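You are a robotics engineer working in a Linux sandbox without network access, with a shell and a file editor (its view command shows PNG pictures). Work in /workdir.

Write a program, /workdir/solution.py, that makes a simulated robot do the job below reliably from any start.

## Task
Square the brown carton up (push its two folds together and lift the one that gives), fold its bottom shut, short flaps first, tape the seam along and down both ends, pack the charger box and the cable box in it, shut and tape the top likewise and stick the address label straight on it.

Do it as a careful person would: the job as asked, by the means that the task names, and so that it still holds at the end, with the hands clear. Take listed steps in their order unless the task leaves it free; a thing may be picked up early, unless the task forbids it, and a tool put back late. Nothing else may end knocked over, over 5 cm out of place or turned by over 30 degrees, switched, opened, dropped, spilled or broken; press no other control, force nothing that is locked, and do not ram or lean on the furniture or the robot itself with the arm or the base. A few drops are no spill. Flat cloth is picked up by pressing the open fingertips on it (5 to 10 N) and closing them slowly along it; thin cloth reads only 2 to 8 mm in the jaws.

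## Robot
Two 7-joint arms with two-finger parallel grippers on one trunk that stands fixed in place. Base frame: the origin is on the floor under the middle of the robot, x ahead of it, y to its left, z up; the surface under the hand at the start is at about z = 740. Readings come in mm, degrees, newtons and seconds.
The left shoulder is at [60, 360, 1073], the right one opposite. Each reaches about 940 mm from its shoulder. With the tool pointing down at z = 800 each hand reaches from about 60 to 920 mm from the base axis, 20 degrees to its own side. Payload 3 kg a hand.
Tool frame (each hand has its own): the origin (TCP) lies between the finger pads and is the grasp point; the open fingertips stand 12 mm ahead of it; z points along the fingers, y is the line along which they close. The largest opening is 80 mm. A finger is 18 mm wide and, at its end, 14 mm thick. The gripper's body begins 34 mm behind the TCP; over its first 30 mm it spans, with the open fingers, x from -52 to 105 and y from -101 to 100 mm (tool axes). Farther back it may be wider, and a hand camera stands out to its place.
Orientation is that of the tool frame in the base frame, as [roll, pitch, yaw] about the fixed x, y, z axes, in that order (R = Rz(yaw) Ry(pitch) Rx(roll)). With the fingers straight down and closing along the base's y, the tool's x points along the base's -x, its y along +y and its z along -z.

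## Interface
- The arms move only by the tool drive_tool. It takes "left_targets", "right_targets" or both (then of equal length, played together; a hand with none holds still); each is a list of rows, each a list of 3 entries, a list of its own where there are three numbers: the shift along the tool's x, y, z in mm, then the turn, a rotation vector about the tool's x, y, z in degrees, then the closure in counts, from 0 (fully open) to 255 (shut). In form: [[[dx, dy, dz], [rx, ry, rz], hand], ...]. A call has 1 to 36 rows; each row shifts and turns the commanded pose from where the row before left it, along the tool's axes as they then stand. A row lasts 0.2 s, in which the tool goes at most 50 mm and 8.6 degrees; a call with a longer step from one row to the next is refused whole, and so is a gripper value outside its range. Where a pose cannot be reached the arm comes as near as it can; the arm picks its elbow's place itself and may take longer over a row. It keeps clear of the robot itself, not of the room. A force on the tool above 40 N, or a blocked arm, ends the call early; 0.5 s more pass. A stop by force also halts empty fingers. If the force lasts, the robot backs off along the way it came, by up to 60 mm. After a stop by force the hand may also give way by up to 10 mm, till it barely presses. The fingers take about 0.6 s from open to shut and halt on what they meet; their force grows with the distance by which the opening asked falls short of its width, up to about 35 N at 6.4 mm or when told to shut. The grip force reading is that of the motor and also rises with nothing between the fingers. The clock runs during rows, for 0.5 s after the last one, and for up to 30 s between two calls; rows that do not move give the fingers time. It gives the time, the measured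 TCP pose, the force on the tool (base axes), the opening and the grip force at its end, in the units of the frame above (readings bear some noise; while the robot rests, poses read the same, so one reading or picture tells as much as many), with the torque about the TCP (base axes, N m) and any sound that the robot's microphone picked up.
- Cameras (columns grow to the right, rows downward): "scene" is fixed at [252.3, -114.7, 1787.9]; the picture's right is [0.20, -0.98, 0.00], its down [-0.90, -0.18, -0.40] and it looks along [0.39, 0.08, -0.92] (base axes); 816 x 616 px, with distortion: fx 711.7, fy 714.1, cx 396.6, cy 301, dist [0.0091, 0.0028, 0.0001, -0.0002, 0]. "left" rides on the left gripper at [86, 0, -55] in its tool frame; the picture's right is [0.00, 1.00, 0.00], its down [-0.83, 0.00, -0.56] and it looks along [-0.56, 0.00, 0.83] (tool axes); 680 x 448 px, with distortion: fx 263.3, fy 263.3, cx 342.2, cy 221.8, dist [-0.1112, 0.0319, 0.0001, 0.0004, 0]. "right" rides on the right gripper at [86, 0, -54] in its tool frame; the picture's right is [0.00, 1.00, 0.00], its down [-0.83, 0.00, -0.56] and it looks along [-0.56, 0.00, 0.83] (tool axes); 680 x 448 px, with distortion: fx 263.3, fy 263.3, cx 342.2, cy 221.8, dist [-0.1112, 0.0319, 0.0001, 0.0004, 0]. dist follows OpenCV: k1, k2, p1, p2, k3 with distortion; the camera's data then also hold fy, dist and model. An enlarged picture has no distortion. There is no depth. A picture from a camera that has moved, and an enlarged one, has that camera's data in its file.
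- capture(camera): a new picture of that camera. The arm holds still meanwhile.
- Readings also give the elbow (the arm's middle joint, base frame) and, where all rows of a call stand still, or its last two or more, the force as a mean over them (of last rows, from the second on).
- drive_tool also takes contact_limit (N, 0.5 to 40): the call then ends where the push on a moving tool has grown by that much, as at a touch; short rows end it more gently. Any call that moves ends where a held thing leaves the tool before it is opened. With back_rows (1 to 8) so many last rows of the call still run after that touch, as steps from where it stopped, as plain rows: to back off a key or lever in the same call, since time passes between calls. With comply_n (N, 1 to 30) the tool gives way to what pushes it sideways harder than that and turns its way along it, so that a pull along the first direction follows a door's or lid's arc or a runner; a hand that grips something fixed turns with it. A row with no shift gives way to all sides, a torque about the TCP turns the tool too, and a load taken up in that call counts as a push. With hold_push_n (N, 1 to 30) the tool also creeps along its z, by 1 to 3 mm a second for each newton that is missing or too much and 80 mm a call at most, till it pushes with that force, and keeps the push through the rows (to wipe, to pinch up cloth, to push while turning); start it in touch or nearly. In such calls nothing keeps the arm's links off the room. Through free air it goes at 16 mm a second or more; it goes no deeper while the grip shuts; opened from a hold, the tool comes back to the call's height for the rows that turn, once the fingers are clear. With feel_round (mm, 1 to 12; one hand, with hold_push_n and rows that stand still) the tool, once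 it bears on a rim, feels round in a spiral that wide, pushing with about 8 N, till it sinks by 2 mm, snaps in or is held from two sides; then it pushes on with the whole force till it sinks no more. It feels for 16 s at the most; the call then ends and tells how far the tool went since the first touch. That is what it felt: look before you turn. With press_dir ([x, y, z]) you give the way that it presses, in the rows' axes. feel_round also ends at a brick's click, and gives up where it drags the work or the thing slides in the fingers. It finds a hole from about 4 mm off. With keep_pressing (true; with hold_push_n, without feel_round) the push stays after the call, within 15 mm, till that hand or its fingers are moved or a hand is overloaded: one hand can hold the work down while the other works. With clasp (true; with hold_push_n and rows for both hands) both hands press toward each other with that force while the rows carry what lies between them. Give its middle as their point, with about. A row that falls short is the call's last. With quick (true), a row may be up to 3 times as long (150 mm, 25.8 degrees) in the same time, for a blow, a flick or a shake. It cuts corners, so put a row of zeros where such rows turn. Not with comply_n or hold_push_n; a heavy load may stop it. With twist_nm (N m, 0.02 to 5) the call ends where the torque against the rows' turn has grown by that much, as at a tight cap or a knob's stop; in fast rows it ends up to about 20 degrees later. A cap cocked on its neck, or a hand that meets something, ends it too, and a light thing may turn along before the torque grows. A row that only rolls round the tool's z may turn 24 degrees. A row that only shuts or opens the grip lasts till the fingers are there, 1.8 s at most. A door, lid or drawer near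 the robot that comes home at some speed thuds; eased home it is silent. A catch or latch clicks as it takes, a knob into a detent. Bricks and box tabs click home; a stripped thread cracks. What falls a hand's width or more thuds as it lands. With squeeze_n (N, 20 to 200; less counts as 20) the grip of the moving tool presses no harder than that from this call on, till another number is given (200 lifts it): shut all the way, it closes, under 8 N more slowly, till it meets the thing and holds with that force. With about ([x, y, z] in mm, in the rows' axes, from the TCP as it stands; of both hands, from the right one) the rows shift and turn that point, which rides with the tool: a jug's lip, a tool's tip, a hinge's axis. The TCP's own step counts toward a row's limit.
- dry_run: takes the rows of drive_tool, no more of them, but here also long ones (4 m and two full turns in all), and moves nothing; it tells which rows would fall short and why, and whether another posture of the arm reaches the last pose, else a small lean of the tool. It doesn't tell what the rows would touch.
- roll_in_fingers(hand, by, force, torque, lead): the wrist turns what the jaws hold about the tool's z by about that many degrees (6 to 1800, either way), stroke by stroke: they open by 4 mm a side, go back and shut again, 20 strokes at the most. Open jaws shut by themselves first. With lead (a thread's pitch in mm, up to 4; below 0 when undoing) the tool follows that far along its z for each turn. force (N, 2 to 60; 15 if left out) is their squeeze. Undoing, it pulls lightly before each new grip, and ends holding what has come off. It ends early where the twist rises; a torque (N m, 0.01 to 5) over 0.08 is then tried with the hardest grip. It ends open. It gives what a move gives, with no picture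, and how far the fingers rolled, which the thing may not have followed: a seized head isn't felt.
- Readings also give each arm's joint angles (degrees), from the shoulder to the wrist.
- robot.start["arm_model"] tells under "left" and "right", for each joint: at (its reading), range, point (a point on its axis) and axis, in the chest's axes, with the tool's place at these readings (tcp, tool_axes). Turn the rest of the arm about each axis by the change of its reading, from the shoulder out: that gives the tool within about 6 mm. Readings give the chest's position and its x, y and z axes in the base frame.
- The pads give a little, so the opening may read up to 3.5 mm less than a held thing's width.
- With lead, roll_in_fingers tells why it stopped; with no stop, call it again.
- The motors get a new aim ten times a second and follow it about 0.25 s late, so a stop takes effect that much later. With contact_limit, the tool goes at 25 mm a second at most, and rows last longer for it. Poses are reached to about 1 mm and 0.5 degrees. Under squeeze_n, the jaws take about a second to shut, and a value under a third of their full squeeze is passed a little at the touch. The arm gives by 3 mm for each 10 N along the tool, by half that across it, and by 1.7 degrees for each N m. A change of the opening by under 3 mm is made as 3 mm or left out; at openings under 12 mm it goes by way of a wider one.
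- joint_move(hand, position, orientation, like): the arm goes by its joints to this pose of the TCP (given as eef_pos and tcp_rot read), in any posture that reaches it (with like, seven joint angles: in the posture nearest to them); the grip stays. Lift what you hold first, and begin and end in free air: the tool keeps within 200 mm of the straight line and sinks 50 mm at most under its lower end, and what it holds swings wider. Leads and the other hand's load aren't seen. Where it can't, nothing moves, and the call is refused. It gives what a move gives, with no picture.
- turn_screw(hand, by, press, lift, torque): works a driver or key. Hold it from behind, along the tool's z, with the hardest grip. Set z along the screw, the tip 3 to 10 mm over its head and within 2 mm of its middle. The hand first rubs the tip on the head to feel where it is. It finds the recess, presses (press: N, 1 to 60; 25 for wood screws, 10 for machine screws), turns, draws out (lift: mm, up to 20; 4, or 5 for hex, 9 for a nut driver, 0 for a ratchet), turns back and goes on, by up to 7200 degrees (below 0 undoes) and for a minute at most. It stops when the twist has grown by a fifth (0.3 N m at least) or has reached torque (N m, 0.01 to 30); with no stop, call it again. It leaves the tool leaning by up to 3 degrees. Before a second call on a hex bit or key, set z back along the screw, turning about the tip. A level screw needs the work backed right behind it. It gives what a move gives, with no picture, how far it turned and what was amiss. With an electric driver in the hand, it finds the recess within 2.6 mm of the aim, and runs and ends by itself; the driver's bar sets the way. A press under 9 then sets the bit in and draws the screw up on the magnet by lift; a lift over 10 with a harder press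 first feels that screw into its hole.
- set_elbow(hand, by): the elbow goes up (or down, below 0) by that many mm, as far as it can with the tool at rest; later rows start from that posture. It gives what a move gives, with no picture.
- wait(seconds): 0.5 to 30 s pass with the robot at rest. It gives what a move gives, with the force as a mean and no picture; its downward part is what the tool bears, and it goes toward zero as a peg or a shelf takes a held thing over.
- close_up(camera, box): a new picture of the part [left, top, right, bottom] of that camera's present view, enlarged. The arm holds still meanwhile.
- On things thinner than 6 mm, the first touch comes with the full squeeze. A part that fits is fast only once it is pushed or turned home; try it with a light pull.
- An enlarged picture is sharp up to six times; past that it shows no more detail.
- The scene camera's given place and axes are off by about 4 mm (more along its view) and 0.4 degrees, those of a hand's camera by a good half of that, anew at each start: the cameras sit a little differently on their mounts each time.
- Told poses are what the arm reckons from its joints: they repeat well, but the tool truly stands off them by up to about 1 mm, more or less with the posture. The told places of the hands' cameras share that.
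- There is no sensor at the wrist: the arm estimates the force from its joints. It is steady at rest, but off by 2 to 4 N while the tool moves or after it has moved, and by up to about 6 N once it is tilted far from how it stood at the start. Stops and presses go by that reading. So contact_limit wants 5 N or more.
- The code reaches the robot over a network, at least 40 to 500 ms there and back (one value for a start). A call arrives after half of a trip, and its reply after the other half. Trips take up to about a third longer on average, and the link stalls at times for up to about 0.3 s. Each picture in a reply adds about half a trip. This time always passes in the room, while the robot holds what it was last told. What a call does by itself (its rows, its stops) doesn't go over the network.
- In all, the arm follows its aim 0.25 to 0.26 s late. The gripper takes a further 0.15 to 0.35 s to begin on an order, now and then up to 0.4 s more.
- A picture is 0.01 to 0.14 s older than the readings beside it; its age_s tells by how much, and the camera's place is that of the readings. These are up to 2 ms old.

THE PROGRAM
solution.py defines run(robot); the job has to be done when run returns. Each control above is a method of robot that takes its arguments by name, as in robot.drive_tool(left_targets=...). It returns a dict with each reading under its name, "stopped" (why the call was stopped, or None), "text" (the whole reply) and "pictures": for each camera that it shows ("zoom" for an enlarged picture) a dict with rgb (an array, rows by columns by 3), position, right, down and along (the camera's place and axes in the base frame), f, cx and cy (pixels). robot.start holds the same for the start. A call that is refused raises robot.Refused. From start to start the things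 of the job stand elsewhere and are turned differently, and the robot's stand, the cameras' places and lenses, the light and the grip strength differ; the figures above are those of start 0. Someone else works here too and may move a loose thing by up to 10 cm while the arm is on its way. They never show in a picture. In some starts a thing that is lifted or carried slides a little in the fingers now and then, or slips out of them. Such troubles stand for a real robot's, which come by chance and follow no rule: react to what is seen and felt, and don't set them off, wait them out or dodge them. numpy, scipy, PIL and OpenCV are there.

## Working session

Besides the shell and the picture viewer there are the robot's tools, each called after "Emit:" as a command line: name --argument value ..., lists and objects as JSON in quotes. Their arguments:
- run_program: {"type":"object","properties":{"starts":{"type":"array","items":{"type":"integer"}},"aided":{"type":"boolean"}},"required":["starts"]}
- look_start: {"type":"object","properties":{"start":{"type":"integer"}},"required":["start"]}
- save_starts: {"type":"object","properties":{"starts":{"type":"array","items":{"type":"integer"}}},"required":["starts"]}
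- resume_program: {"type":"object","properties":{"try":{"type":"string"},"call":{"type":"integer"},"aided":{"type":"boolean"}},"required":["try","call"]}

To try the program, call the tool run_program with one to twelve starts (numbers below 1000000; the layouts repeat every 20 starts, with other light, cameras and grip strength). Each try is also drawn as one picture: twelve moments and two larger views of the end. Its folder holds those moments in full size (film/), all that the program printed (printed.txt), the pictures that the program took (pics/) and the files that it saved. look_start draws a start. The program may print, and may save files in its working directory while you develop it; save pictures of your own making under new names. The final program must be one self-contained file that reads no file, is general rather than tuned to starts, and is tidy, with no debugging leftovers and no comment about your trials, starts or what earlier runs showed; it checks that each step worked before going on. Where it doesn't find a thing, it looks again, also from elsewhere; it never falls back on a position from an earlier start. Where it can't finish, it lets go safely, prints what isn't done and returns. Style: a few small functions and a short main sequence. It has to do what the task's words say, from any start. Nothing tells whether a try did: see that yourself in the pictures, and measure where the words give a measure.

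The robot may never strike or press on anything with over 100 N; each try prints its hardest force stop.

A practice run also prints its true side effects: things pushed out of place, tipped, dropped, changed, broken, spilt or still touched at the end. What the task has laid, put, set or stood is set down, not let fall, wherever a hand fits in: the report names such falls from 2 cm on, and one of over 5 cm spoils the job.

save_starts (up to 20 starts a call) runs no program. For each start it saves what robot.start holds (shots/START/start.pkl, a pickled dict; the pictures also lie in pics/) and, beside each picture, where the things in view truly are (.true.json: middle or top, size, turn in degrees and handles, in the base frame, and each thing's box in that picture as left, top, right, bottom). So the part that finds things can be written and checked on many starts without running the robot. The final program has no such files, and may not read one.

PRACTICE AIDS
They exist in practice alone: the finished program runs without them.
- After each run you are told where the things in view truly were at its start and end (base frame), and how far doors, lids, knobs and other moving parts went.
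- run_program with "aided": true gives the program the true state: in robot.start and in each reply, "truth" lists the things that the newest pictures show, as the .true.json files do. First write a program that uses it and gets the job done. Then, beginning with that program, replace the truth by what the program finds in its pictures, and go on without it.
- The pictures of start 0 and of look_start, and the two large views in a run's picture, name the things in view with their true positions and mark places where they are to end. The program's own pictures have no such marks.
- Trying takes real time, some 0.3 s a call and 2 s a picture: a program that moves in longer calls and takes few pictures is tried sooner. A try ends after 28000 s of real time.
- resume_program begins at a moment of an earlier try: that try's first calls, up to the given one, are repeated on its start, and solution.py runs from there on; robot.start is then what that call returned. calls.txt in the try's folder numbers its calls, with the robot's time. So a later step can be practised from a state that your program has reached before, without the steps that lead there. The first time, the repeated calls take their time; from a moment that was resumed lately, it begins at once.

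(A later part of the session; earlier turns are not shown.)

Emit:
run_program --starts '[408,410,411,412,413,414,415,416,417,418,419,420]'

```text
start 408: the program ran to its end; ended at 1089 s after 441 calls; force stops 0; side effects: none; picture: runs/073_start408/film.png
truly, at the start (base frame, mm): brown carton middle [704.0, -132.0, 742.0], turned -79.0 degrees; charger box middle [671.0, 39.0, 758.0], turned -14.0 degrees; brown carton inside top [660.0, -141.0, 813.0], turned -79.0 degrees; cable box middle [580.0, 174.0, 753.0], turned 94.0 degrees; address label middle [802.0, 161.0, 815.0], turned -90.0 degrees; brown carton back bottom flap middle [647.0, -286.0, 751.0], turned to 0.0 degrees (shut 90.0, open 0.0); brown carton front bottom flap middle [619.0, -149.0, 742.0], turned to 0.0 degrees (shut 90.0, open 0.0); brown carton left bottom flap middle [617.0, -119.0, 748.0], turned to 0.0 degrees (shut 90.0, open 0.0); brown carton back wall middle [731.0, -269.0, 751.0], turned to 178.0 degrees (shut 90.0, open 0.0); red tape gun middle [639.0, -508.0, 769.0], turned 30.0 degrees; brown carton left wall middle [698.0, -103.0, 748.0], turned to 2.0 degrees (shut 90.0, open 0.0); label feeder middle [828.0, 161.0, 777.0], turned -90.0 degrees; brown carton back top flap middle [816.0, -252.0, 751.0], turned to 0.0 degrees (shut 90.0, open 0.0); brown carton front top flap middle [788.0, -115.0, 742.0], turned to 0.0 degrees (shut 90.0, open 0.0); brown carton left top flap middle [778.0, -86.0, 748.0], turned to 0.0 degrees (shut 90.0, open 0.0)
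truly, at the end (base frame, mm): brown carton middle [493.0, -57.0, 792.0], turned -3.0 degrees; address label middle [500.0, -107.0, 845.0], turned -93.0 degrees; brown carton back top flap middle [490.0, -165.0, 843.0], turned to 90.3 degrees (shut 90.0, open 0.0); brown carton back wall middle [487.0, -200.0, 792.0], turned to 91.3 degrees (shut 90.0, open 0.0); brown carton left top flap middle [424.0, -124.0, 839.0], turned to 90.7 degrees (shut 90.0, open 0.0); brown carton right top flap middle [556.0, -133.0, 839.0], turned to 90.0 degrees (shut 90.0, open 0.0); brown carton front top flap middle [491.0, -92.0, 843.0], turned to 90.3 degrees (shut 90.0, open 0.0); brown carton left wall middle [389.0, -123.0, 792.0], turned to 88.7 degrees (shut 90.0, open 0.0); brown carton right wall middle [592.0, -135.0, 792.0], turned to 88.7 degrees (shut 90.0, open 0.0); red tape gun middle [655.0, -495.0, 769.0], turned 31.0 degrees
truly, parts that move: brown carton back bottom flap turns from 90 (shut) to 0 (open) degrees: 0 at the start, -58.8 to 90.7 on the way, 90 at the end; brown carton front bottom flap turns from 90 (shut) to 0 (open) degrees: 0 at the start, -57.5 to 90.6 on the way, 90 at the end; brown carton left bottom flap turns from 90 (shut) to 0 (open) degrees: 0 at the start, 0 to 155.3 on the way, 89.7 at the end; brown carton back wall turns from 90 (shut) to 0 (open) degrees: 178 at the start, 45 to 178 on the way, 91.3 at the end; brown carton left wall turns from 90 (shut) to 0 (open) degrees: 2 at the start, 2 to 135 on the way, 88.7 at the end; brown carton back top flap turns from 90 (shut) to 0 (open) degrees: 0 at the start, -56.9 to 90.6 on the way, 90.3 at the end; brown carton front top flap turns from 90 (shut) to 0 (open) degrees: 0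 at the start, -57.6 to 90.5 on the way, 90.3 at the end; brown carton left top flap turns from 90 (shut) to 0 (open) degrees: 0 at the start, -24.5 to 157.1 on the way, 90.7 at the end
park_box: the "cable" thing is no longer where it was
DONE

start 410: the program ran to its end; ended at 1008 s after 430 calls; force stops 0; side effects: none; picture: runs/073_start410/film.png
truly, at the start (base frame, mm): brown carton middle [645.0, -64.0, 742.0], turned -139.0 degrees; charger box middle [675.0, 171.0, 758.0], turned -16.0 degrees; brown carton inside top [616.0, -31.0, 813.0], turned -139.0 degrees; cable box middle [578.0, 282.0, 753.0], turned -177.0 degrees; address label middle [801.0, 230.0, 815.0], turned -70.0 degrees; brown carton front top flap middle [702.0, -129.0, 742.0], turned to 0.0 degrees (shut 90.0, open 0.0); brown carton left top flap middle [722.0, -107.0, 748.0], turned to 0.0 degrees (shut 90.0, open 0.0); brown carton back top flap middle [596.0, -221.0, 751.0], turned to 0.0 degrees (shut 90.0, open 0.0); brown carton left wall middle [668.0, -44.0, 748.0], turned to 2.0 degrees (shut 90.0, open 0.0); brown carton back wall middle [540.0, -156.0, 751.0], turned to 178.0 degrees (shut 90.0, open 0.0); brown carton right top flap middle [571.0, -238.0, 744.0], turned to -0.0 degrees (shut 90.0, open 0.0); leaflet middle [920.0, -152.0, 873.0], turned -91.0 degrees; brown carton right wall middle [517.0, -176.0, 744.0], turned to 2.0 degrees (shut 90.0, open 0.0); brown carton left bottom flap middle [613.0, 18.0, 748.0], turned to 0.0 degrees (shut 90.0, open 0.0); brown carton front bottom flap middle [588.0, 1.0, 742.0], turned to 0.0 degrees (shut 90.0, open 0.0); brown carton back bottom flap middle [483.0, -91.0, 751.0], turned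 to 0.0 degrees (shut 90.0, open 0.0)
truly, at the end (base frame, mm): brown carton middle [492.0, -57.0, 792.0], turned -3.0 degrees; address label middle [490.0, -110.0, 845.0], turned -92.0 degrees; brown carton back top flap middle [492.0, -165.0, 843.0], turned to 90.2 degrees (shut 90.0, open 0.0); brown carton back wall middle [490.0, -201.0, 792.0], turned to 92.2 degrees (shut 90.0, open 0.0); brown carton left top flap middle [425.0, -125.0, 839.0], turned to 89.9 degrees (shut 90.0, open 0.0); red tape gun middle [573.0, -424.0, 769.0], turned 34.0 degrees; brown carton right top flap middle [557.0, -134.0, 839.0], turned to 89.9 degrees (shut 90.0, open 0.0); brown carton front top flap middle [490.0, -93.0, 843.0], turned to 90.3 degrees (shut 90.0, open 0.0); brown carton left wall middle [389.0, -124.0, 792.0], turned to 87.8 degrees (shut 90.0, open 0.0); brown carton back bottom flap middle [492.0, -166.0, 742.0], turned to 90.0 degrees (shut 90.0, open 0.0); brown carton right wall middle [593.0, -134.0, 792.0], turned to 87.8 degrees (shut 90.0, open 0.0)
truly, parts that move: brown carton front top flap turns from 90 (shut) to 0 (open) degrees: 0 at the start, -57.5 to 90.4 on the way, 90.3 at the end; brown carton left top flap turns from 90 (shut) to 0 (open) degrees: 0 at the start, -24.6 to 152.8 on the way, 89.9 at the end; brown carton back top flap turns from 90 (shut) to 0 (open) degrees: 0 at the start, -54.3 to 90.4 on the way, 90.2 at the end; brown carton left wall turns from 90 (shut) to 0 (open) degrees: 2 at the start, 2 to 135 on the way, 87.8 at the end; brown carton back wall turns from 90 (shut) to 0 (open) degrees: 178 at the start, 45 to 178 on the way, 92.2 at the end; brown carton right top flap turns from 90 (shut) to 0 (open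) degrees: -0 at the start, -24.4 to 153.3 on the way, 89.9 at the end; brown carton right wall turns from 90 (shut) to 0 (open) degrees: 2 at the start, 2 to 135 on the way, 87.8 at the end; brown carton left bottom flap turns from 90 (shut) to 0 (open) degrees: 0 at the start, 0 to 154.7 on the way, 89.7 at the end
pack_box: the "charger" thing is no longer where it was
DONE

start 411: the program ran to its end; ended at 979 s after 420 calls; force stops 0; side effects: none; picture: runs/073_start411/film.png
truly, at the start (base frame, mm): brown carton middle [664.0, -197.0, 742.0], turned -103.0 degrees; charger box middle [524.0, 29.0, 758.0], turned -130.0 degrees; brown carton inside top [621.0, -187.0, 813.0], turned -103.0 degrees; cable box middle [668.0, -18.0, 753.0], turned 81.0 degrees; address label middle [700.0, 161.0, 815.0], turned -116.0 degrees; brown carton back bottom flap middle [548.0, -313.0, 751.0], turned to 0.0 degrees (shut 90.0, open 0.0); brown carton right bottom flap middle [545.0, -344.0, 744.0], turned to -0.0 degrees (shut 90.0, open 0.0); label feeder middle [723.0, 149.0, 777.0], turned -116.0 degrees; brown carton front bottom flap middle [580.0, -177.0, 742.0], turned to 0.0 degrees (shut 90.0, open 0.0); brown carton back wall middle [632.0, -333.0, 751.0], turned to 178.0 degrees (shut 90.0, open 0.0); brown carton right wall middle [625.0, -363.0, 744.0], turned to 2.0 degrees (shut 90.0, open 0.0); brown carton left bottom flap middle [591.0, -149.0, 748.0], turned to 0.0 degrees (shut 90.0, open 0.0); brown carton left wall middle [671.0, -168.0, 748.0], turned to 2.0 degrees (shut 90.0, open 0.0); brown carton back top flap middle [716.0, -353.0, 751.0], turned to 0.0 degrees (shut 90.0, open 0.0); brown carton right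 top flap middle [705.0, -382.0, 744.0], turned to -0.0 degrees (shut 90.0, open 0.0); brown carton front top flap middle [748.0, -217.0, 742.0], turned to 0.0 degrees (shut 90.0, open 0.0)
truly, at the end (base frame, mm): brown carton middle [491.0, -57.0, 792.0], turned -3.0 degrees; address label middle [500.0, -108.0, 845.0], turned -92.0 degrees; brown carton back top flap middle [490.0, -165.0, 843.0], turned to 90.2 degrees (shut 90.0, open 0.0); brown carton back wall middle [489.0, -201.0, 792.0], turned to 91.6 degrees (shut 90.0, open 0.0); brown carton left top flap middle [424.0, -125.0, 839.0], turned to 90.0 degrees (shut 90.0, open 0.0); brown carton right top flap middle [556.0, -133.0, 839.0], turned to 90.0 degrees (shut 90.0, open 0.0); brown carton front top flap middle [490.0, -93.0, 843.0], turned to 90.3 degrees (shut 90.0, open 0.0); brown carton left wall middle [388.0, -125.0, 792.0], turned to 88.4 degrees (shut 90.0, open 0.0); brown carton back bottom flap middle [490.0, -165.0, 742.0], turned to 90.0 degrees (shut 90.0, open 0.0); brown carton right wall middle [592.0, -134.0, 792.0], turned to 88.4 degrees (shut 90.0, open 0.0)
truly, parts that move: brown carton back bottom flap turns from 90 (shut) to 0 (open) degrees: 0 at the start, -57.3 to 90.7 on the way, 90 at the end; brown carton right bottom flap turns from 90 (shut) to 0 (open) degrees: -0 at the start, -0 to 157.6 on the way, 89.7 at the end; brown carton front bottom flap turns from 90 (shut) to 0 (open) degrees: 0 at the start, -61.3 to 90.5 on the way, 90 at the end; brown carton back wall turns from 90 (shut) to 0 (open) degrees: 178 at the start, 45 to 178 on the way, 91.6 at the end; brown carton right wall turns from 90 (shut) to 0 (open) degrees: 2 at the start, 2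 to 135 on the way, 88.4 at the end; brown carton left bottom flap turns from 90 (shut) to 0 (open) degrees: 0 at the start, 0 to 151.3 on the way, 89.7 at the end; brown carton left wall turns from 90 (shut) to 0 (open) degrees: 2 at the start, 2 to 135 on the way, 88.4 at the end; brown carton back top flap turns from 90 (shut) to 0 (open) degrees: 0 at the start, -56.2 to 90.6 on the way, 90.2 at the end
DONE

start 412: the program ran to its end; ended at 1030 s after 435 calls; force stops 0; side effects: none; picture: runs/073_start412/film.png
truly, at the start (base frame, mm): brown carton middle [549.0, -236.0, 742.0], turned 140.0 degrees; charger box middle [635.0, -15.0, 758.0], turned -5.0 degrees; brown carton inside top [577.0, -202.0, 813.0], turned 140.0 degrees; cable box middle [591.0, 129.0, 753.0], turned 128.0 degrees; address label middle [798.0, 36.0, 815.0], turned -90.0 degrees; brown carton left wall middle [572.0, -255.0, 748.0], turned to 2.0 degrees (shut 90.0, open 0.0); brown carton left top flap middle [519.0, -319.0, 748.0], turned to 0.0 degrees (shut 90.0, open 0.0); label feeder middle [824.0, 36.0, 777.0], turned -90.0 degrees; brown carton front top flap middle [493.0, -302.0, 742.0], turned to 0.0 degrees (shut 90.0, open 0.0); brown carton left bottom flap middle [625.0, -192.0, 748.0], turned to 0.0 degrees (shut 90.0, open 0.0); brown carton front bottom flap middle [604.0, -170.0, 742.0], turned to 0.0 degrees (shut 90.0, open 0.0); brown carton back wall middle [441.0, -146.0, 751.0], turned to 178.0 degrees (shut 90.0, open 0.0); brown carton back top flap middle [386.0, -212.0, 751.0], turned to 0.0 degrees (shut 90.0, open 0.0); brown carton back bottom flap middle [497.0, -80.0, 751.0], turned to 0.0 degrees (shut 90.0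, open 0.0); brown carton right top flap middle [365.0, -190.0, 744.0], turned to -0.0 degrees (shut 90.0, open 0.0); red tape gun middle [528.0, -566.0, 769.0], turned 17.0 degrees
truly, at the end (base frame, mm): brown carton middle [492.0, -56.0, 792.0], turned -5.0 degrees; address label middle [503.0, -108.0, 846.0], turned -95.0 degrees; brown carton back top flap middle [489.0, -164.0, 843.0], turned to 90.2 degrees (shut 90.0, open 0.0); brown carton back wall middle [486.0, -200.0, 792.0], turned to 92.1 degrees (shut 90.0, open 0.0); brown carton left top flap middle [423.0, -121.0, 838.0], turned to 91.2 degrees (shut 90.0, open 0.0); brown carton right top flap middle [555.0, -134.0, 839.0], turned to 89.9 degrees (shut 90.0, open 0.0); brown carton front top flap middle [490.0, -92.0, 843.0], turned to 90.0 degrees (shut 90.0, open 0.0); red tape gun middle [556.0, -553.0, 769.0], turned 18.0 degrees; brown carton left wall middle [388.0, -120.0, 792.0], turned to 87.9 degrees (shut 90.0, open 0.0); brown carton right wall middle [591.0, -136.0, 792.0], turned to 87.9 degrees (shut 90.0, open 0.0); brown carton back bottom flap middle [489.0, -164.0, 742.0], turned to 90.0 degrees (shut 90.0, open 0.0)
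truly, parts that move: brown carton left wall turns from 90 (shut) to 0 (open) degrees: 2 at the start, 2 to 135 on the way, 87.9 at the end; brown carton left top flap turns from 90 (shut) to 0 (open) degrees: 0 at the start, -24.5 to 158.5 on the way, 91.2 at the end; brown carton front top flap turns from 90 (shut) to 0 (open) degrees: 0 at the start, -60.9 to 90 on the way, 90 at the end; brown carton left bottom flap turns from 90 (shut) to 0 (open) degrees: 0 at the start, 0 to 154 on the way, 89.7 at the end; brown carton front bottom flap turns from 90 (shut) to 0 (open) degrees: 0 at the start, -62.8 to 90.1 on the way, 90 at the end; brown carton back wall turns from 90 (shut) to 0 (open) degrees: 178 at the start, 45 to 178 on the way, 92.1 at the end; brown carton back top flap turns from 90 (shut) to 0 (open) degrees: 0 at the start, -52.3 to 90.6 on the way, 90.2 at the end; brown carton back bottom flap turns from 90 (shut) to 0 (open) degrees: 0 at the start, -57.7 to 90.5 on the way, 90 at the end
DONE

start 413: the program ran to its end; ended at 1204 s after 494 calls; force stops 1, the hardest at 40 N; side effects: none; picture: runs/073_start413/film.png
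truly, at the start (base frame, mm): brown carton middle [672.0, -173.0, 742.0], turned -129.0 degrees; charger box middle [599.0, 78.0, 758.0], turned -46.0 degrees; brown carton inside top [638.0, -144.0, 813.0], turned -129.0 degrees; cable box middle [597.0, 228.0, 753.0], turned 134.0 degrees; address label middle [786.0, 141.0, 815.0], turned -105.0 degrees; brown carton back bottom flap middle [517.0, -226.0, 751.0], turned to 0.0 degrees (shut 90.0, open 0.0); brown carton back wall middle [584.0, -281.0, 751.0], turned to 178.0 degrees (shut 90.0, open 0.0); brown carton right bottom flap middle [501.0, -252.0, 744.0], turned to -0.0 degrees (shut 90.0, open 0.0); brown carton right wall middle [564.0, -304.0, 744.0], turned to 2.0 degrees (shut 90.0, open 0.0); brown carton back top flap middle [650.0, -336.0, 751.0], turned to 0.0 degrees (shut 90.0, open 0.0); brown carton right top flap middle [628.0, -356.0, 744.0], turned to -0.0 degrees (shut 90.0, open 0.0); brown carton front bottom flap middle [606.0, -118.0, 742.0], turned to 0.0 degrees (shut 90.0, open 0.0); brown carton left bottom flap middle [628.0, -97.0, 748.0], turned to 0.0 degrees (shut 90.0, open 0.0); brown carton left wall middle [691.0, -149.0, 748.0], turned to 2.0 degrees (shut 90.0, open 0.0); brown carton front top flap middle [739.0, -227.0, 742.0], turned to 0.0 degrees (shut 90.0, open 0.0); brown carton left top flap middle [755.0, -202.0, 748.0], turned to 0.0 degrees (shut 90.0, open 0.0)
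truly, at the end (base frame, mm): brown carton middle [492.0, -59.0, 792.0], turned -3.0 degrees; address label middle [492.0, -108.0, 845.0], turned -93.0 degrees; brown carton back top flap middle [491.0, -167.0, 843.0], turned to 90.3 degrees (shut 90.0, open 0.0); brown carton back wall middle [490.0, -203.0, 792.0], turned to 91.9 degrees (shut 90.0, open 0.0); brown carton left top flap middle [425.0, -127.0, 839.0], turned to 90.3 degrees (shut 90.0, open 0.0); brown carton right top flap middle [557.0, -135.0, 839.0], turned to 89.9 degrees (shut 90.0, open 0.0); brown carton front top flap middle [490.0, -94.0, 843.0], turned to 90.3 degrees (shut 90.0, open 0.0); brown carton left wall middle [389.0, -126.0, 792.0], turned to 88.1 degrees (shut 90.0, open 0.0); red tape gun middle [609.0, -529.0, 769.0], turned 14.0 degrees; brown carton back bottom flap middle [491.0, -167.0, 742.0], turned to 90.0 degrees (shut 90.0, open 0.0); brown carton right wall middle [592.0, -135.0, 792.0], turned to 88.1 degrees (shut 90.0, open 0.0)
truly, parts that move: brown carton back bottom flap turns from 90 (shut) to 0 (open) degrees: 0 at the start, -57 to 90.7 on the way, 90 at the end; brown carton back wall turns from 90 (shut) to 0 (open) degrees: 178 at the start, 45 to 178 on the way, 91.9 at the end; brown carton right bottom flap turns from 90 (shut) to 0 (open) degrees: -0 at the start, -0 to 156.6 on the way, 89.7 at the end; brown carton right wall turns from 90 (shut) to 0 (open) degrees: 2 at the start, 2 to 135 on the way, 88.1 at the end; brown carton back top flap turns from 90 (shut) to 0 (open) degrees: 0 at the start, -54.2 to 90.6 on the way, 90.3 at the end; brown carton right top flap turns from 90 (shut) to 0 (open) degrees: -0 at the start, -24.8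 to 152 on the way, 89.9 at the end; brown carton front bottom flap turns from 90 (shut) to 0 (open) degrees: 0 at the start, -62.7 to 90.4 on the way, 90 at the end; brown carton left bottom flap turns from 90 (shut) to 0 (open) degrees: 0 at the start, 0 to 153.3 on the way, 89.7 at the end
shut_and_tape: stopped in row 13 (left hand): the force on the tool passed its limit at 40 N (the readings are from after the stop); the commanded pose is now the measured one
DONE

start 414: the program ran to its end; ended at 1605 s after 629 calls; force stops 0; side effects: none; picture: runs/073_start414/film.png
truly, at the start (base frame, mm): brown carton middle [644.0, -128.0, 742.0], turned -120.0 degrees; charger box middle [671.0, 66.0, 758.0], turned -154.0 degrees; brown carton inside top [605.0, -106.0, 813.0], turned -120.0 degrees; cable box middle [504.0, 129.0, 753.0], turned 124.0 degrees; address label middle [808.0, 165.0, 815.0], turned -121.0 degrees; brown carton back wall middle [573.0, -249.0, 751.0], turned to 178.0 degrees (shut 90.0, open 0.0); brown carton back top flap middle [648.0, -293.0, 751.0], turned to 0.0 degrees (shut 90.0, open 0.0); brown carton right wall middle [558.0, -276.0, 744.0], turned to 2.0 degrees (shut 90.0, open 0.0); brown carton right top flap middle [630.0, -317.0, 744.0], turned to -0.0 degrees (shut 90.0, open 0.0); brown carton back bottom flap middle [499.0, -206.0, 751.0], turned to 0.0 degrees (shut 90.0, open 0.0); brown carton front top flap middle [718.0, -172.0, 742.0], turned to 0.0 degrees (shut 90.0, open 0.0); brown carton left wall middle [659.0, -102.0, 748.0], turned to 2.0 degrees (shut 90.0, open 0.0); brown carton right bottom flap middle [487.0, -234.0, 744.0], turned to -0.0 degrees (shut 90.0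, open 0.0); brown carton left top flap middle [730.0, -144.0, 748.0], turned to 0.0 degrees (shut 90.0, open 0.0); brown carton front bottom flap middle [569.0, -85.0, 742.0], turned to 0.0 degrees (shut 90.0, open 0.0); brown carton left bottom flap middle [588.0, -61.0, 748.0], turned to 0.0 degrees (shut 90.0, open 0.0)
truly, at the end (base frame, mm): brown carton middle [503.0, -58.0, 792.0], turned -3.0 degrees; address label middle [517.0, -104.0, 845.0], turned -92.0 degrees; brown carton back top flap middle [504.0, -166.0, 843.0], turned to 90.2 degrees (shut 90.0, open 0.0); brown carton left top flap middle [437.0, -126.0, 839.0], turned to 90.1 degrees (shut 90.0, open 0.0); brown carton back wall middle [503.0, -202.0, 792.0], turned to 92.7 degrees (shut 90.0, open 0.0); brown carton right top flap middle [569.0, -135.0, 839.0], turned to 89.9 degrees (shut 90.0, open 0.0); brown carton front top flap middle [501.0, -94.0, 843.0], turned to 90.2 degrees (shut 90.0, open 0.0); brown carton left wall middle [401.0, -126.0, 792.0], turned to 87.3 degrees (shut 90.0, open 0.0); brown carton right wall middle [605.0, -135.0, 792.0], turned to 87.3 degrees (shut 90.0, open 0.0)
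truly, parts that move: brown carton back wall turns from 90 (shut) to 0 (open) degrees: 178 at the start, 45 to 178 on the way, 92.7 at the end; brown carton back top flap turns from 90 (shut) to 0 (open) degrees: 0 at the start, -52.9 to 90.4 on the way, 90.2 at the end; brown carton right wall turns from 90 (shut) to 0 (open) degrees: 2 at the start, 2 to 135 on the way, 87.3 at the end; brown carton right top flap turns from 90 (shut) to 0 (open) degrees: -0 at the start, -25.5 to 154.3 on the way, 89.9 at the end; brown carton back bottom flap turns from 90 (shut) to 0 (open) degrees: 0 at the start, -56.1 to 90.4 on the way, 90 at the end; brown carton front top flap turns from 90 (shut) to 0 (open) degrees: 0 at the start, -59.2 to 90.4 on the way, 90.2 at the end; brown carton left wall turns from 90 (shut) to 0 (open) degrees: 2 at the start, 2 to 135 on the way, 87.3 at the end; brown carton right bottom flap turns from 90 (shut) to 0 (open) degrees: -0 at the start, -0 to 154.8 on the way, 89.7 at the end
stick_label: nothing of the kind "shut" is to be seen
stick_label: nothing of the kind "shut" is to be seen
stick_label: nothing of the kind "shut" is to be seen
stick_label: nothing of the kind "shut" is to be seen
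stick_label: nothing of the kind "shut" is to be seen
stick_label: nothing of the kind "shut" is to be seen
stick_label: nothing of the kind "shut" is to be seen
stick_label: nothing of the kind "shut" is to be seen
stick_label: nothing of the kind "shut" is to be seen
GAVE UP sticking the label on

start 415: the program ran to its end; ended at 1404 s after 534 calls; force stops 0; side effects: none; picture: runs/073_start415/film.png
truly, at the start (base frame, mm): brown carton middle [688.0, -231.0, 742.0], turned -118.0 degrees; charger box middle [636.0, -27.0, 758.0], turned 107.0 degrees; brown carton inside top [648.0, -210.0, 813.0], turned -118.0 degrees; cable box middle [625.0, 155.0, 753.0], turned 114.0 degrees; address label middle [748.0, 156.0, 815.0], turned -74.0 degrees; brown carton back bottom flap middle [546.0, -313.0, 751.0], turned to 0.0 degrees (shut 90.0, open 0.0); brown carton right bottom flap middle [535.0, -342.0, 744.0], turned to -0.0 degrees (shut 90.0, open 0.0); brown carton front bottom flap middle [612.0, -190.0, 742.0], turned to 0.0 degrees (shut 90.0, open 0.0); label feeder middle [773.0, 163.0, 777.0], turned -74.0 degrees; brown carton left bottom flap middle [629.0, -165.0, 748.0], turned to 0.0 degrees (shut 90.0, open 0.0); brown carton back wall middle [622.0, -354.0, 751.0], turned to 178.0 degrees (shut 90.0, open 0.0); brown carton right wall middle [607.0, -381.0, 744.0], turned to 2.0 degrees (shut 90.0, open 0.0); brown carton left wall middle [702.0, -204.0, 748.0], turned to 2.0 degrees (shut 90.0, open 0.0); brown carton back top flap middle [698.0, -395.0, 751.0], turned to 0.0 degrees (shut 90.0, open 0.0); brown carton right top flap middle [680.0, -420.0, 744.0], turned to -0.0 degrees (shut 90.0,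 open 0.0); brown carton front top flap middle [764.0, -272.0, 742.0], turned to 0.0 degrees (shut 90.0, open 0.0)
truly, at the end (base frame, mm): brown carton middle [497.0, -58.0, 792.0], turned -6.0 degrees; address label middle [499.0, -109.0, 845.0], turned -95.0 degrees; brown carton back top flap middle [491.0, -166.0, 843.0], turned to 90.3 degrees (shut 90.0, open 0.0); brown carton back wall middle [487.0, -202.0, 792.0], turned to 91.9 degrees (shut 90.0, open 0.0); brown carton left top flap middle [426.0, -122.0, 839.0], turned to 90.0 degrees (shut 90.0, open 0.0); brown carton right top flap middle [558.0, -138.0, 839.0], turned to 90.0 degrees (shut 90.0, open 0.0); brown carton front top flap middle [493.0, -94.0, 843.0], turned to 90.3 degrees (shut 90.0, open 0.0); brown carton left wall middle [391.0, -120.0, 792.0], turned to 88.1 degrees (shut 90.0, open 0.0); brown carton right wall middle [593.0, -140.0, 792.0], turned to 88.1 degrees (shut 90.0, open 0.0); brown carton back bottom flap middle [491.0, -166.0, 742.0], turned to 90.0 degrees (shut 90.0, open 0.0)
truly, parts that move: brown carton back bottom flap turns from 90 (shut) to 0 (open) degrees: 0 at the start, -59.7 to 90.6 on the way, 90 at the end; brown carton right bottom flap turns from 90 (shut) to 0 (open) degrees: -0 at the start, -0 to 156.1 on the way, 89.7 at the end; brown carton front bottom flap turns from 90 (shut) to 0 (open) degrees: 0 at the start, -59.3 to 90.5 on the way, 90 at the end; brown carton left bottom flap turns from 90 (shut) to 0 (open) degrees: 0 at the start, 0 to 153.6 on the way, 89.7 at the end; brown carton back wall turns from 90 (shut) to 0 (open) degrees: 178 at the start, 45 to 178 on the way, 91.9 at the end; brown carton right wall turns from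 90 (shut) to 0 (open) degrees: 2 at the start, 2 to 135 on the way, 88.1 at the end; brown carton left wall turns from 90 (shut) to 0 (open) degrees: 2 at the start, 2 to 135 on the way, 88.1 at the end; brown carton back top flap turns from 90 (shut) to 0 (open) degrees: 0 at the start, -54.2 to 90.7 on the way, 90.3 at the end
shut_and_tape: stopped in row 25 (right hand): the held thing left the tool; the commanded pose is now the measured one
DONE

start 416: the program ran to its end; ended at 253 s after 146 calls; force stops 0; side effects: none; picture: runs/073_start416/film.png
truly, at the start (base frame, mm): brown carton middle [562.0, -201.0, 742.0], turned -116.0 degrees; charger box middle [678.0, -17.0, 758.0], turned -112.0 degrees; brown carton inside top [522.0, -182.0, 813.0], turned -116.0 degrees; cable box middle [555.0, 198.0, 753.0], turned -86.0 degrees; address label middle [759.0, 140.0, 815.0], turned -109.0 degrees; brown carton back wall middle [500.0, -327.0, 751.0], turned to 178.0 degrees (shut 90.0, open 0.0); brown carton back bottom flap middle [423.0, -289.0, 751.0], turned to 0.0 degrees (shut 90.0, open 0.0); brown carton right wall middle [487.0, -354.0, 744.0], turned to 2.0 degrees (shut 90.0, open 0.0); brown carton back top flap middle [578.0, -365.0, 751.0], turned to 0.0 degrees (shut 90.0, open 0.0); brown carton right bottom flap middle [413.0, -317.0, 744.0], turned to -0.0 degrees (shut 90.0, open 0.0); brown carton right top flap middle [561.0, -390.0, 744.0], turned to -0.0 degrees (shut 90.0, open 0.0); brown carton left wall middle [575.0, -174.0, 748.0], turned to 2.0 degrees (shut 90.0, open 0.0); brown carton front bottom flap middle [485.0, -163.0, 742.0], turned to 0.0 degrees (shut 90.0, open 0.0); brown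 carton left bottom flap middle [501.0, -138.0, 748.0], turned to 0.0 degrees (shut 90.0, open 0.0); brown carton front top flap middle [640.0, -239.0, 742.0], turned to 0.0 degrees (shut 90.0, open 0.0); brown carton left top flap middle [649.0, -211.0, 748.0], turned to 0.0 degrees (shut 90.0, open 0.0)
truly, at the end (base frame, mm): brown carton middle [562.0, -201.0, 742.0], turned -116.0 degrees; charger box middle [766.0, 24.0, 758.0], turned -113.0 degrees; brown carton inside top [522.0, -182.0, 813.0], turned -116.0 degrees; cable box middle [423.0, 245.0, 753.0], turned -91.0 degrees; address label middle [759.0, 140.0, 815.0], turned -109.0 degrees; brown carton back wall middle [500.0, -327.0, 751.0], turned to 178.0 degrees (shut 90.0, open 0.0); brown carton back bottom flap middle [423.0, -289.0, 751.0], turned to 0.0 degrees (shut 90.0, open 0.0); brown carton right wall middle [487.0, -354.0, 744.0], turned to 2.0 degrees (shut 90.0, open 0.0); brown carton right bottom flap middle [413.0, -317.0, 744.0], turned to -0.0 degrees (shut 90.0, open 0.0); brown carton right top flap middle [561.0, -390.0, 744.0], turned to -0.0 degrees (shut 90.0, open 0.0); brown carton back top flap middle [578.0, -365.0, 751.0], turned to 0.0 degrees (shut 90.0, open 0.0); brown carton front bottom flap middle [485.0, -163.0, 742.0], turned to 0.0 degrees (shut 90.0, open 0.0); red tape gun middle [624.0, -530.0, 769.0], turned -7.0 degrees; brown carton left wall middle [575.0, -174.0, 748.0], turned to 2.0 degrees (shut 90.0, open 0.0); brown carton left bottom flap middle [501.0, -138.0, 748.0], turned to 0.0 degrees (shut 90.0, open 0.0)
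truly, parts that move: brown carton back wall turns from 90 (shut) to 0 (open) degrees: 178 at the start, 178 to 178 on the way, 178 at the end; brown carton back bottom flap turns from 90 (shut) to 0 (open) degrees: 0 at the start, 0 to 0 on the way, 0 at the end; brown carton right wall turns from 90 (shut) to 0 (open) degrees: 2 at the start, 2 to 2 on the way, 2 at the end; brown carton back top flap turns from 90 (shut) to 0 (open) degrees: 0 at the start, 0 to 0 on the way, 0 at the end; brown carton right bottom flap turns from 90 (shut) to 0 (open) degrees: -0 at the start, -0 to -0 on the way, -0 at the end; brown carton right top flap turns from 90 (shut) to 0 (open) degrees: -0 at the start, -0 to -0 on the way, -0 at the end; brown carton left wall turns from 90 (shut) to 0 (open) degrees: 2 at the start, 2 to 2 on the way, 2 at the end; brown carton front bottom flap turns from 90 (shut) to 0 (open) degrees: 0 at the start, 0 to 0 on the way, 0 at the end
park_box: the "charger" thing is no longer where it was
park_box: the right hand cannot reach
park_box: the left hand cannot reach
park_box: the right hand cannot reach
park_box: the right hand cannot reach
park_box: the left hand cannot reach
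park_box: the left hand cannot reach
park_box: the right hand cannot reach
park_box: the left hand cannot reach
GAVE UP moving the other box out of the way

start 417: the program ran to its end; ended at 958 s after 428 calls; force stops 0; side effects: none; picture: runs/073_start417/film.png
truly, at the start (base frame, mm): brown carton middle [714.0, -133.0, 742.0], turned 153.0 degrees; charger box middle [745.0, 93.0, 758.0], turned -85.0 degrees; brown carton inside top [734.0, -93.0, 813.0], turned 153.0 degrees; cable box middle [757.0, 238.0, 753.0], turned 6.0 degrees; address label middle [860.0, 173.0, 815.0], turned -113.0 degrees; brown carton left top flap middle [703.0, -220.0, 748.0], turned to 0.0 degrees (shut 90.0, open 0.0); brown carton front top flap middle [674.0, -209.0, 742.0], turned to 0.0 degrees (shut 90.0, open 0.0); brown carton back top flap middle [550.0, -145.0, 751.0], turned to 0.0 degrees (shut 90.0, open 0.0); brown carton left wall middle [741.0, -147.0, 748.0], turned to 2.0 degrees (shut 90.0, open 0.0); brown carton right top flap middle [525.0, -127.0, 744.0], turned to -0.0 degrees (shut 90.0, open 0.0); brown carton back wall middle [590.0, -68.0, 751.0], turned to 178.0 degrees (shut 90.0, open 0.0); red tape gun middle [692.0, -443.0, 769.0], turned 16.0 degrees; brown carton right wall middle [563.0, -54.0, 744.0], turned to 2.0 degrees (shut 90.0, open 0.0); brown carton left bottom flap middle [779.0, -73.0, 748.0], turned to 0.0 degrees (shut 90.0, open 0.0); brown carton front bottom flap middle [754.0, -56.0, 742.0], turned to 0.0 degrees (shut 90.0, open 0.0); brown carton back bottom flap middle [630.0, 8.0, 751.0], turned to 0.0 degrees (shut 90.0, open 0.0)
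truly, at the end (base frame, mm): brown carton middle [495.0, -58.0, 792.0], turned -4.0 degrees; address label middle [492.0, -105.0, 845.0], turned -94.0 degrees; brown carton back top flap middle [491.0, -166.0, 843.0], turned to 90.3 degrees (shut 90.0, open 0.0); brown carton back wall middle [489.0, -202.0, 792.0], turned to 91.2 degrees (shut 90.0, open 0.0); brown carton left top flap middle [426.0, -125.0, 839.0], turned to 90.1 degrees (shut 90.0, open 0.0); brown carton right top flap middle [558.0, -134.0, 839.0], turned to 90.0 degrees (shut 90.0, open 0.0); brown carton front top flap middle [493.0, -94.0, 843.0], turned to 90.3 degrees (shut 90.0, open 0.0); brown carton left wall middle [390.0, -124.0, 792.0], turned to 88.8 degrees (shut 90.0, open 0.0); brown carton back bottom flap middle [491.0, -166.0, 742.0], turned to 90.0 degrees (shut 90.0, open 0.0); brown carton right wall middle [593.0, -136.0, 792.0], turned to 88.8 degrees (shut 90.0, open 0.0)
truly, parts that move: brown carton left top flap turns from 90 (shut) to 0 (open) degrees: 0 at the start, -24.1 to 156.5 on the way, 90.1 at the end; brown carton front top flap turns from 90 (shut) to 0 (open) degrees: 0 at the start, -58.7 to 90.5 on the way, 90.3 at the end; brown carton back top flap turns from 90 (shut) to 0 (open) degrees: 0 at the start, -54.5 to 90.6 on the way, 90.3 at the end; brown carton left wall turns from 90 (shut) to 0 (open) degrees: 2 at the start, 2 to 135 on the way, 88.8 at the end; brown carton right top flap turns from 90 (shut) to 0 (open) degrees: -0 at the start, -24.8 to 150.1 on the way, 90 at the end; brown carton back wall turns from 90 (shut) to 0 (open) degrees: 178 at the start, 45 to 178 on the way, 91.2 at the end; brown carton right wall turns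 from 90 (shut) to 0 (open) degrees: 2 at the start, 2 to 135 on the way, 88.8 at the end; brown carton left bottom flap turns from 90 (shut) to 0 (open) degrees: 0 at the start, 0 to 154.5 on the way, 89.7 at the end
DONE

start 418: the program ran to its end; ended at 1339 s after 510 calls; force stops 0; side effects: none; picture: runs/073_start418/film.png
truly, at the start (base frame, mm): charger box middle [479.0, 192.0, 758.0], turned -118.0 degrees; brown carton inside top [592.0, 42.0, 813.0], turned -166.0 degrees; cable box middle [508.0, 336.0, 753.0], turned -173.0 degrees; address label middle [835.0, 188.0, 815.0], turned -73.0 degrees; brown carton back top flap middle [488.0, -119.0, 751.0], turned to 0.0 degrees (shut 90.0, open 0.0); brown carton back wall middle [467.0, -35.0, 751.0], turned to 178.0 degrees (shut 90.0, open 0.0); brown carton right top flap middle [458.0, -123.0, 744.0], turned to -0.0 degrees (shut 90.0, open 0.0); brown carton front top flap middle [624.0, -85.0, 742.0], turned to 0.0 degrees (shut 90.0, open 0.0); brown carton left top flap middle [652.0, -74.0, 748.0], turned to 0.0 degrees (shut 90.0, open 0.0); brown carton right wall middle [438.0, -43.0, 744.0], turned to 2.0 degrees (shut 90.0, open 0.0); brown carton left wall middle [632.0, 6.0, 748.0], turned to 2.0 degrees (shut 90.0, open 0.0); brown carton back bottom flap middle [446.0, 48.0, 751.0], turned to 0.0 degrees (shut 90.0, open 0.0); brown carton right bottom flap middle [418.0, 37.0, 744.0], turned to -0.0 degrees (shut 90.0, open 0.0); brown carton front bottom flap middle [582.0, 82.0, 742.0], turned to 0.0 degrees (shut 90.0, open 0.0); brown carton left bottom flap middle [612.0, 86.0, 748.0], turned to 0.0 degrees (shut 90.0, open 0.0); leaflet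 middle [921.0, -117.0, 873.0], turned -88.0 degrees
truly, at the end (base frame, mm): brown carton middle [491.0, -57.0, 792.0], turned -3.0 degrees; address label middle [491.0, -108.0, 845.0], turned -92.0 degrees; brown carton back top flap middle [491.0, -165.0, 843.0], turned to 90.1 degrees (shut 90.0, open 0.0); brown carton back wall middle [490.0, -201.0, 792.0], turned to 92.7 degrees (shut 90.0, open 0.0); brown carton left top flap middle [424.0, -124.0, 839.0], turned to 90.2 degrees (shut 90.0, open 0.0); brown carton right top flap middle [556.0, -134.0, 839.0], turned to 89.9 degrees (shut 90.0, open 0.0); brown carton front top flap middle [489.0, -93.0, 843.0], turned to 90.2 degrees (shut 90.0, open 0.0); brown carton left wall middle [388.0, -124.0, 792.0], turned to 87.3 degrees (shut 90.0, open 0.0); brown carton right wall middle [592.0, -134.0, 792.0], turned to 87.3 degrees (shut 90.0, open 0.0)
truly, parts that move: brown carton back top flap turns from 90 (shut) to 0 (open) degrees: 0 at the start, -55.4 to 90.4 on the way, 90.1 at the end; brown carton back wall turns from 90 (shut) to 0 (open) degrees: 178 at the start, 45 to 178 on the way, 92.7 at the end; brown carton right top flap turns from 90 (shut) to 0 (open) degrees: -0 at the start, -24.6 to 154 on the way, 89.9 at the end; brown carton front top flap turns from 90 (shut) to 0 (open) degrees: 0 at the start, -58.5 to 90.4 on the way, 90.2 at the end; brown carton left top flap turns from 90 (shut) to 0 (open) degrees: 0 at the start, -26.1 to 155.6 on the way, 90.2 at the end; brown carton right wall turns from 90 (shut) to 0 (open) degrees: 2 at the start, 2 to 135 on the way, 87.3 at the end; brown carton left wall turns from 90 (shut) to 0 (open) degrees: 2 at the start, 2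 to 135 on the way, 87.3 at the end; brown carton back bottom flap turns from 90 (shut) to 0 (open) degrees: 0 at the start, -59.3 to 90.4 on the way, 90 at the end
shut_and_tape: stopped in row 7 (right hand): the held thing left the tool; the commanded pose is now the measured one
DONE

start 419: the program ran to its end; ended at 1177 s after 442 calls; force stops 0; side effects: none; picture: runs/073_start419/film.png
truly, at the start (base frame, mm): charger box middle [685.0, 84.0, 758.0], turned 145.0 degrees; brown carton inside top [643.0, -104.0, 813.0], turned -153.0 degrees; cable box middle [565.0, 226.0, 753.0], turned 127.0 degrees; address label middle [840.0, 136.0, 815.0], turned -78.0 degrees; brown carton back top flap middle [578.0, -284.0, 751.0], turned to 0.0 degrees (shut 90.0, open 0.0); brown carton back wall middle [539.0, -207.0, 751.0], turned to 178.0 degrees (shut 90.0, open 0.0); brown carton front top flap middle [703.0, -221.0, 742.0], turned to 0.0 degrees (shut 90.0, open 0.0); brown carton back bottom flap middle [500.0, -130.0, 751.0], turned to 0.0 degrees (shut 90.0, open 0.0); brown carton right bottom flap middle [475.0, -147.0, 744.0], turned to -0.0 degrees (shut 90.0, open 0.0); brown carton left top flap middle [728.0, -204.0, 748.0], turned to 0.0 degrees (shut 90.0, open 0.0); brown carton left wall middle [690.0, -130.0, 748.0], turned to 2.0 degrees (shut 90.0, open 0.0); brown carton front bottom flap middle [624.0, -67.0, 742.0], turned to 0.0 degrees (shut 90.0, open 0.0); brown carton left bottom flap middle [653.0, -57.0, 748.0], turned to 0.0 degrees (shut 90.0, open 0.0); label feeder middle [866.0, 141.0, 777.0], turned -78.0 degrees; red tape gun middle [828.0, -489.0, 769.0], turned -1.0 degrees
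truly, at the end (base frame, mm): brown carton middle [491.0, -58.0, 792.0], turned -3.0 degrees; address label middle [503.0, -108.0, 845.0], turned -93.0 degrees; brown carton back top flap middle [490.0, -166.0, 843.0], turned to 90.2 degrees (shut 90.0, open 0.0); brown carton back wall middle [488.0, -202.0, 792.0], turned to 92.0 degrees (shut 90.0, open 0.0); brown carton left top flap middle [423.0, -125.0, 839.0], turned to 90.0 degrees (shut 90.0, open 0.0); brown carton right top flap middle [555.0, -134.0, 839.0], turned to 90.0 degrees (shut 90.0, open 0.0); brown carton front top flap middle [489.0, -94.0, 843.0], turned to 90.3 degrees (shut 90.0, open 0.0); brown carton left wall middle [387.0, -124.0, 792.0], turned to 88.0 degrees (shut 90.0, open 0.0); brown carton right wall middle [591.0, -135.0, 792.0], turned to 88.0 degrees (shut 90.0, open 0.0)
truly, parts that move: brown carton back top flap turns from 90 (shut) to 0 (open) degrees: 0 at the start, -52.1 to 90.6 on the way, 90.2 at the end; brown carton back wall turns from 90 (shut) to 0 (open) degrees: 178 at the start, 45 to 178 on the way, 92 at the end; brown carton front top flap turns from 90 (shut) to 0 (open) degrees: 0 at the start, -60.3 to 90.5 on the way, 90.3 at the end; brown carton back bottom flap turns from 90 (shut) to 0 (open) degrees: 0 at the start, -56.6 to 90.6 on the way, 90 at the end; brown carton right bottom flap turns from 90 (shut) to 0 (open) degrees: -0 at the start, -0 to 155.5 on the way, 89.9 at the end; brown carton left top flap turns from 90 (shut) to 0 (open) degrees: 0 at the start, -26.1 to 154.5 on the way, 90 at the end; brown carton left wall turns from 90 (shut) to 0 (open) degrees: 2 at the start, 2 to 135 on the way, 88 at the end; brown carton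 front bottom flap turns from 90 (shut) to 0 (open) degrees: 0 at the start, -61.8 to 90.5 on the way, 90 at the end
DONE

start 420: the program ran to its end; ended at 997 s after 429 calls; force stops 0; side effects: none; picture: runs/073_start420/film.png
truly, at the start (base frame, mm): charger box middle [569.0, 279.0, 758.0], turned 1.0 degrees; brown carton inside top [663.0, 0.0, 813.0], turned -174.0 degrees; cable box middle [619.0, 156.0, 753.0], turned -54.0 degrees; address label middle [745.0, 169.0, 815.0], turned -89.0 degrees; brown carton back top flap middle [537.0, -145.0, 751.0], turned to 0.0 degrees (shut 90.0, open 0.0); brown carton right top flap middle [507.0, -144.0, 744.0], turned to -0.0 degrees (shut 90.0, open 0.0); brown carton back wall middle [528.0, -59.0, 751.0], turned to 178.0 degrees (shut 90.0, open 0.0); brown carton right wall middle [498.0, -62.0, 744.0], turned to 2.0 degrees (shut 90.0, open 0.0); brown carton front top flap middle [676.0, -131.0, 742.0], turned to 0.0 degrees (shut 90.0, open 0.0); brown carton right bottom flap middle [490.0, 20.0, 744.0], turned to -0.0 degrees (shut 90.0, open 0.0); red tape gun middle [570.0, -416.0, 769.0], turned 28.0 degrees; brown carton back bottom flap middle [520.0, 27.0, 751.0], turned to 0.0 degrees (shut 90.0, open 0.0); brown carton left top flap middle [706.0, -124.0, 748.0], turned to 0.0 degrees (shut 90.0, open 0.0); brown carton left wall middle [697.0, -42.0, 748.0], turned to 2.0 degrees (shut 90.0, open 0.0); label feeder middle [771.0, 170.0, 777.0], turned -89.0 degrees; brown carton front bottom flap middle [659.0, 41.0, 742.0], turned to 0.0 degrees (shut 90.0, open 0.0)
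truly, at the end (base frame, mm): brown carton middle [494.0, -56.0, 792.0], turned -4.0 degrees; address label middle [500.0, -107.0, 845.0], turned -94.0 degrees; brown carton back top flap middle [490.0, -164.0, 843.0], turned to 90.3 degrees (shut 90.0, open 0.0); brown carton back wall middle [488.0, -200.0, 792.0], turned to 91.3 degrees (shut 90.0, open 0.0); brown carton left top flap middle [425.0, -123.0, 839.0], turned to 90.0 degrees (shut 90.0, open 0.0); red tape gun middle [580.0, -403.0, 769.0], turned 29.0 degrees; brown carton right top flap middle [557.0, -133.0, 839.0], turned to 90.0 degrees (shut 90.0, open 0.0); brown carton front top flap middle [492.0, -92.0, 843.0], turned to 90.3 degrees (shut 90.0, open 0.0); brown carton left wall middle [389.0, -121.0, 792.0], turned to 88.7 degrees (shut 90.0, open 0.0); brown carton right wall middle [593.0, -135.0, 792.0], turned to 88.7 degrees (shut 90.0, open 0.0)
truly, parts that move: brown carton back top flap turns from 90 (shut) to 0 (open) degrees: 0 at the start, -56.1 to 90.6 on the way, 90.3 at the end; brown carton right top flap turns from 90 (shut) to 0 (open) degrees: -0 at the start, -24.4 to 151.9 on the way, 90 at the end; brown carton back wall turns from 90 (shut) to 0 (open) degrees: 178 at the start, 45 to 178 on the way, 91.3 at the end; brown carton right wall turns from 90 (shut) to 0 (open) degrees: 2 at the start, 2 to 135 on the way, 88.7 at the end; brown carton front top flap turns from 90 (shut) to 0 (open) degrees: 0 at the start, -58.8 to 90.5 on the way, 90.3 at the end; brown carton right bottom flap turns from 90 (shut) to 0 (open) degrees: -0 at the start, -0 to 157.2 on the way, 89.7 at the end; brown carton back bottom flap turns from 90 (shut) to 0 (open) degrees: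 0 at the start, -58.3 to 90.7 on the way, 90 at the end; brown carton left top flap turns from 90 (shut) to 0 (open) degrees: 0 at the start, -24.6 to 154.4 on the way, 90 at the end
DONE
```

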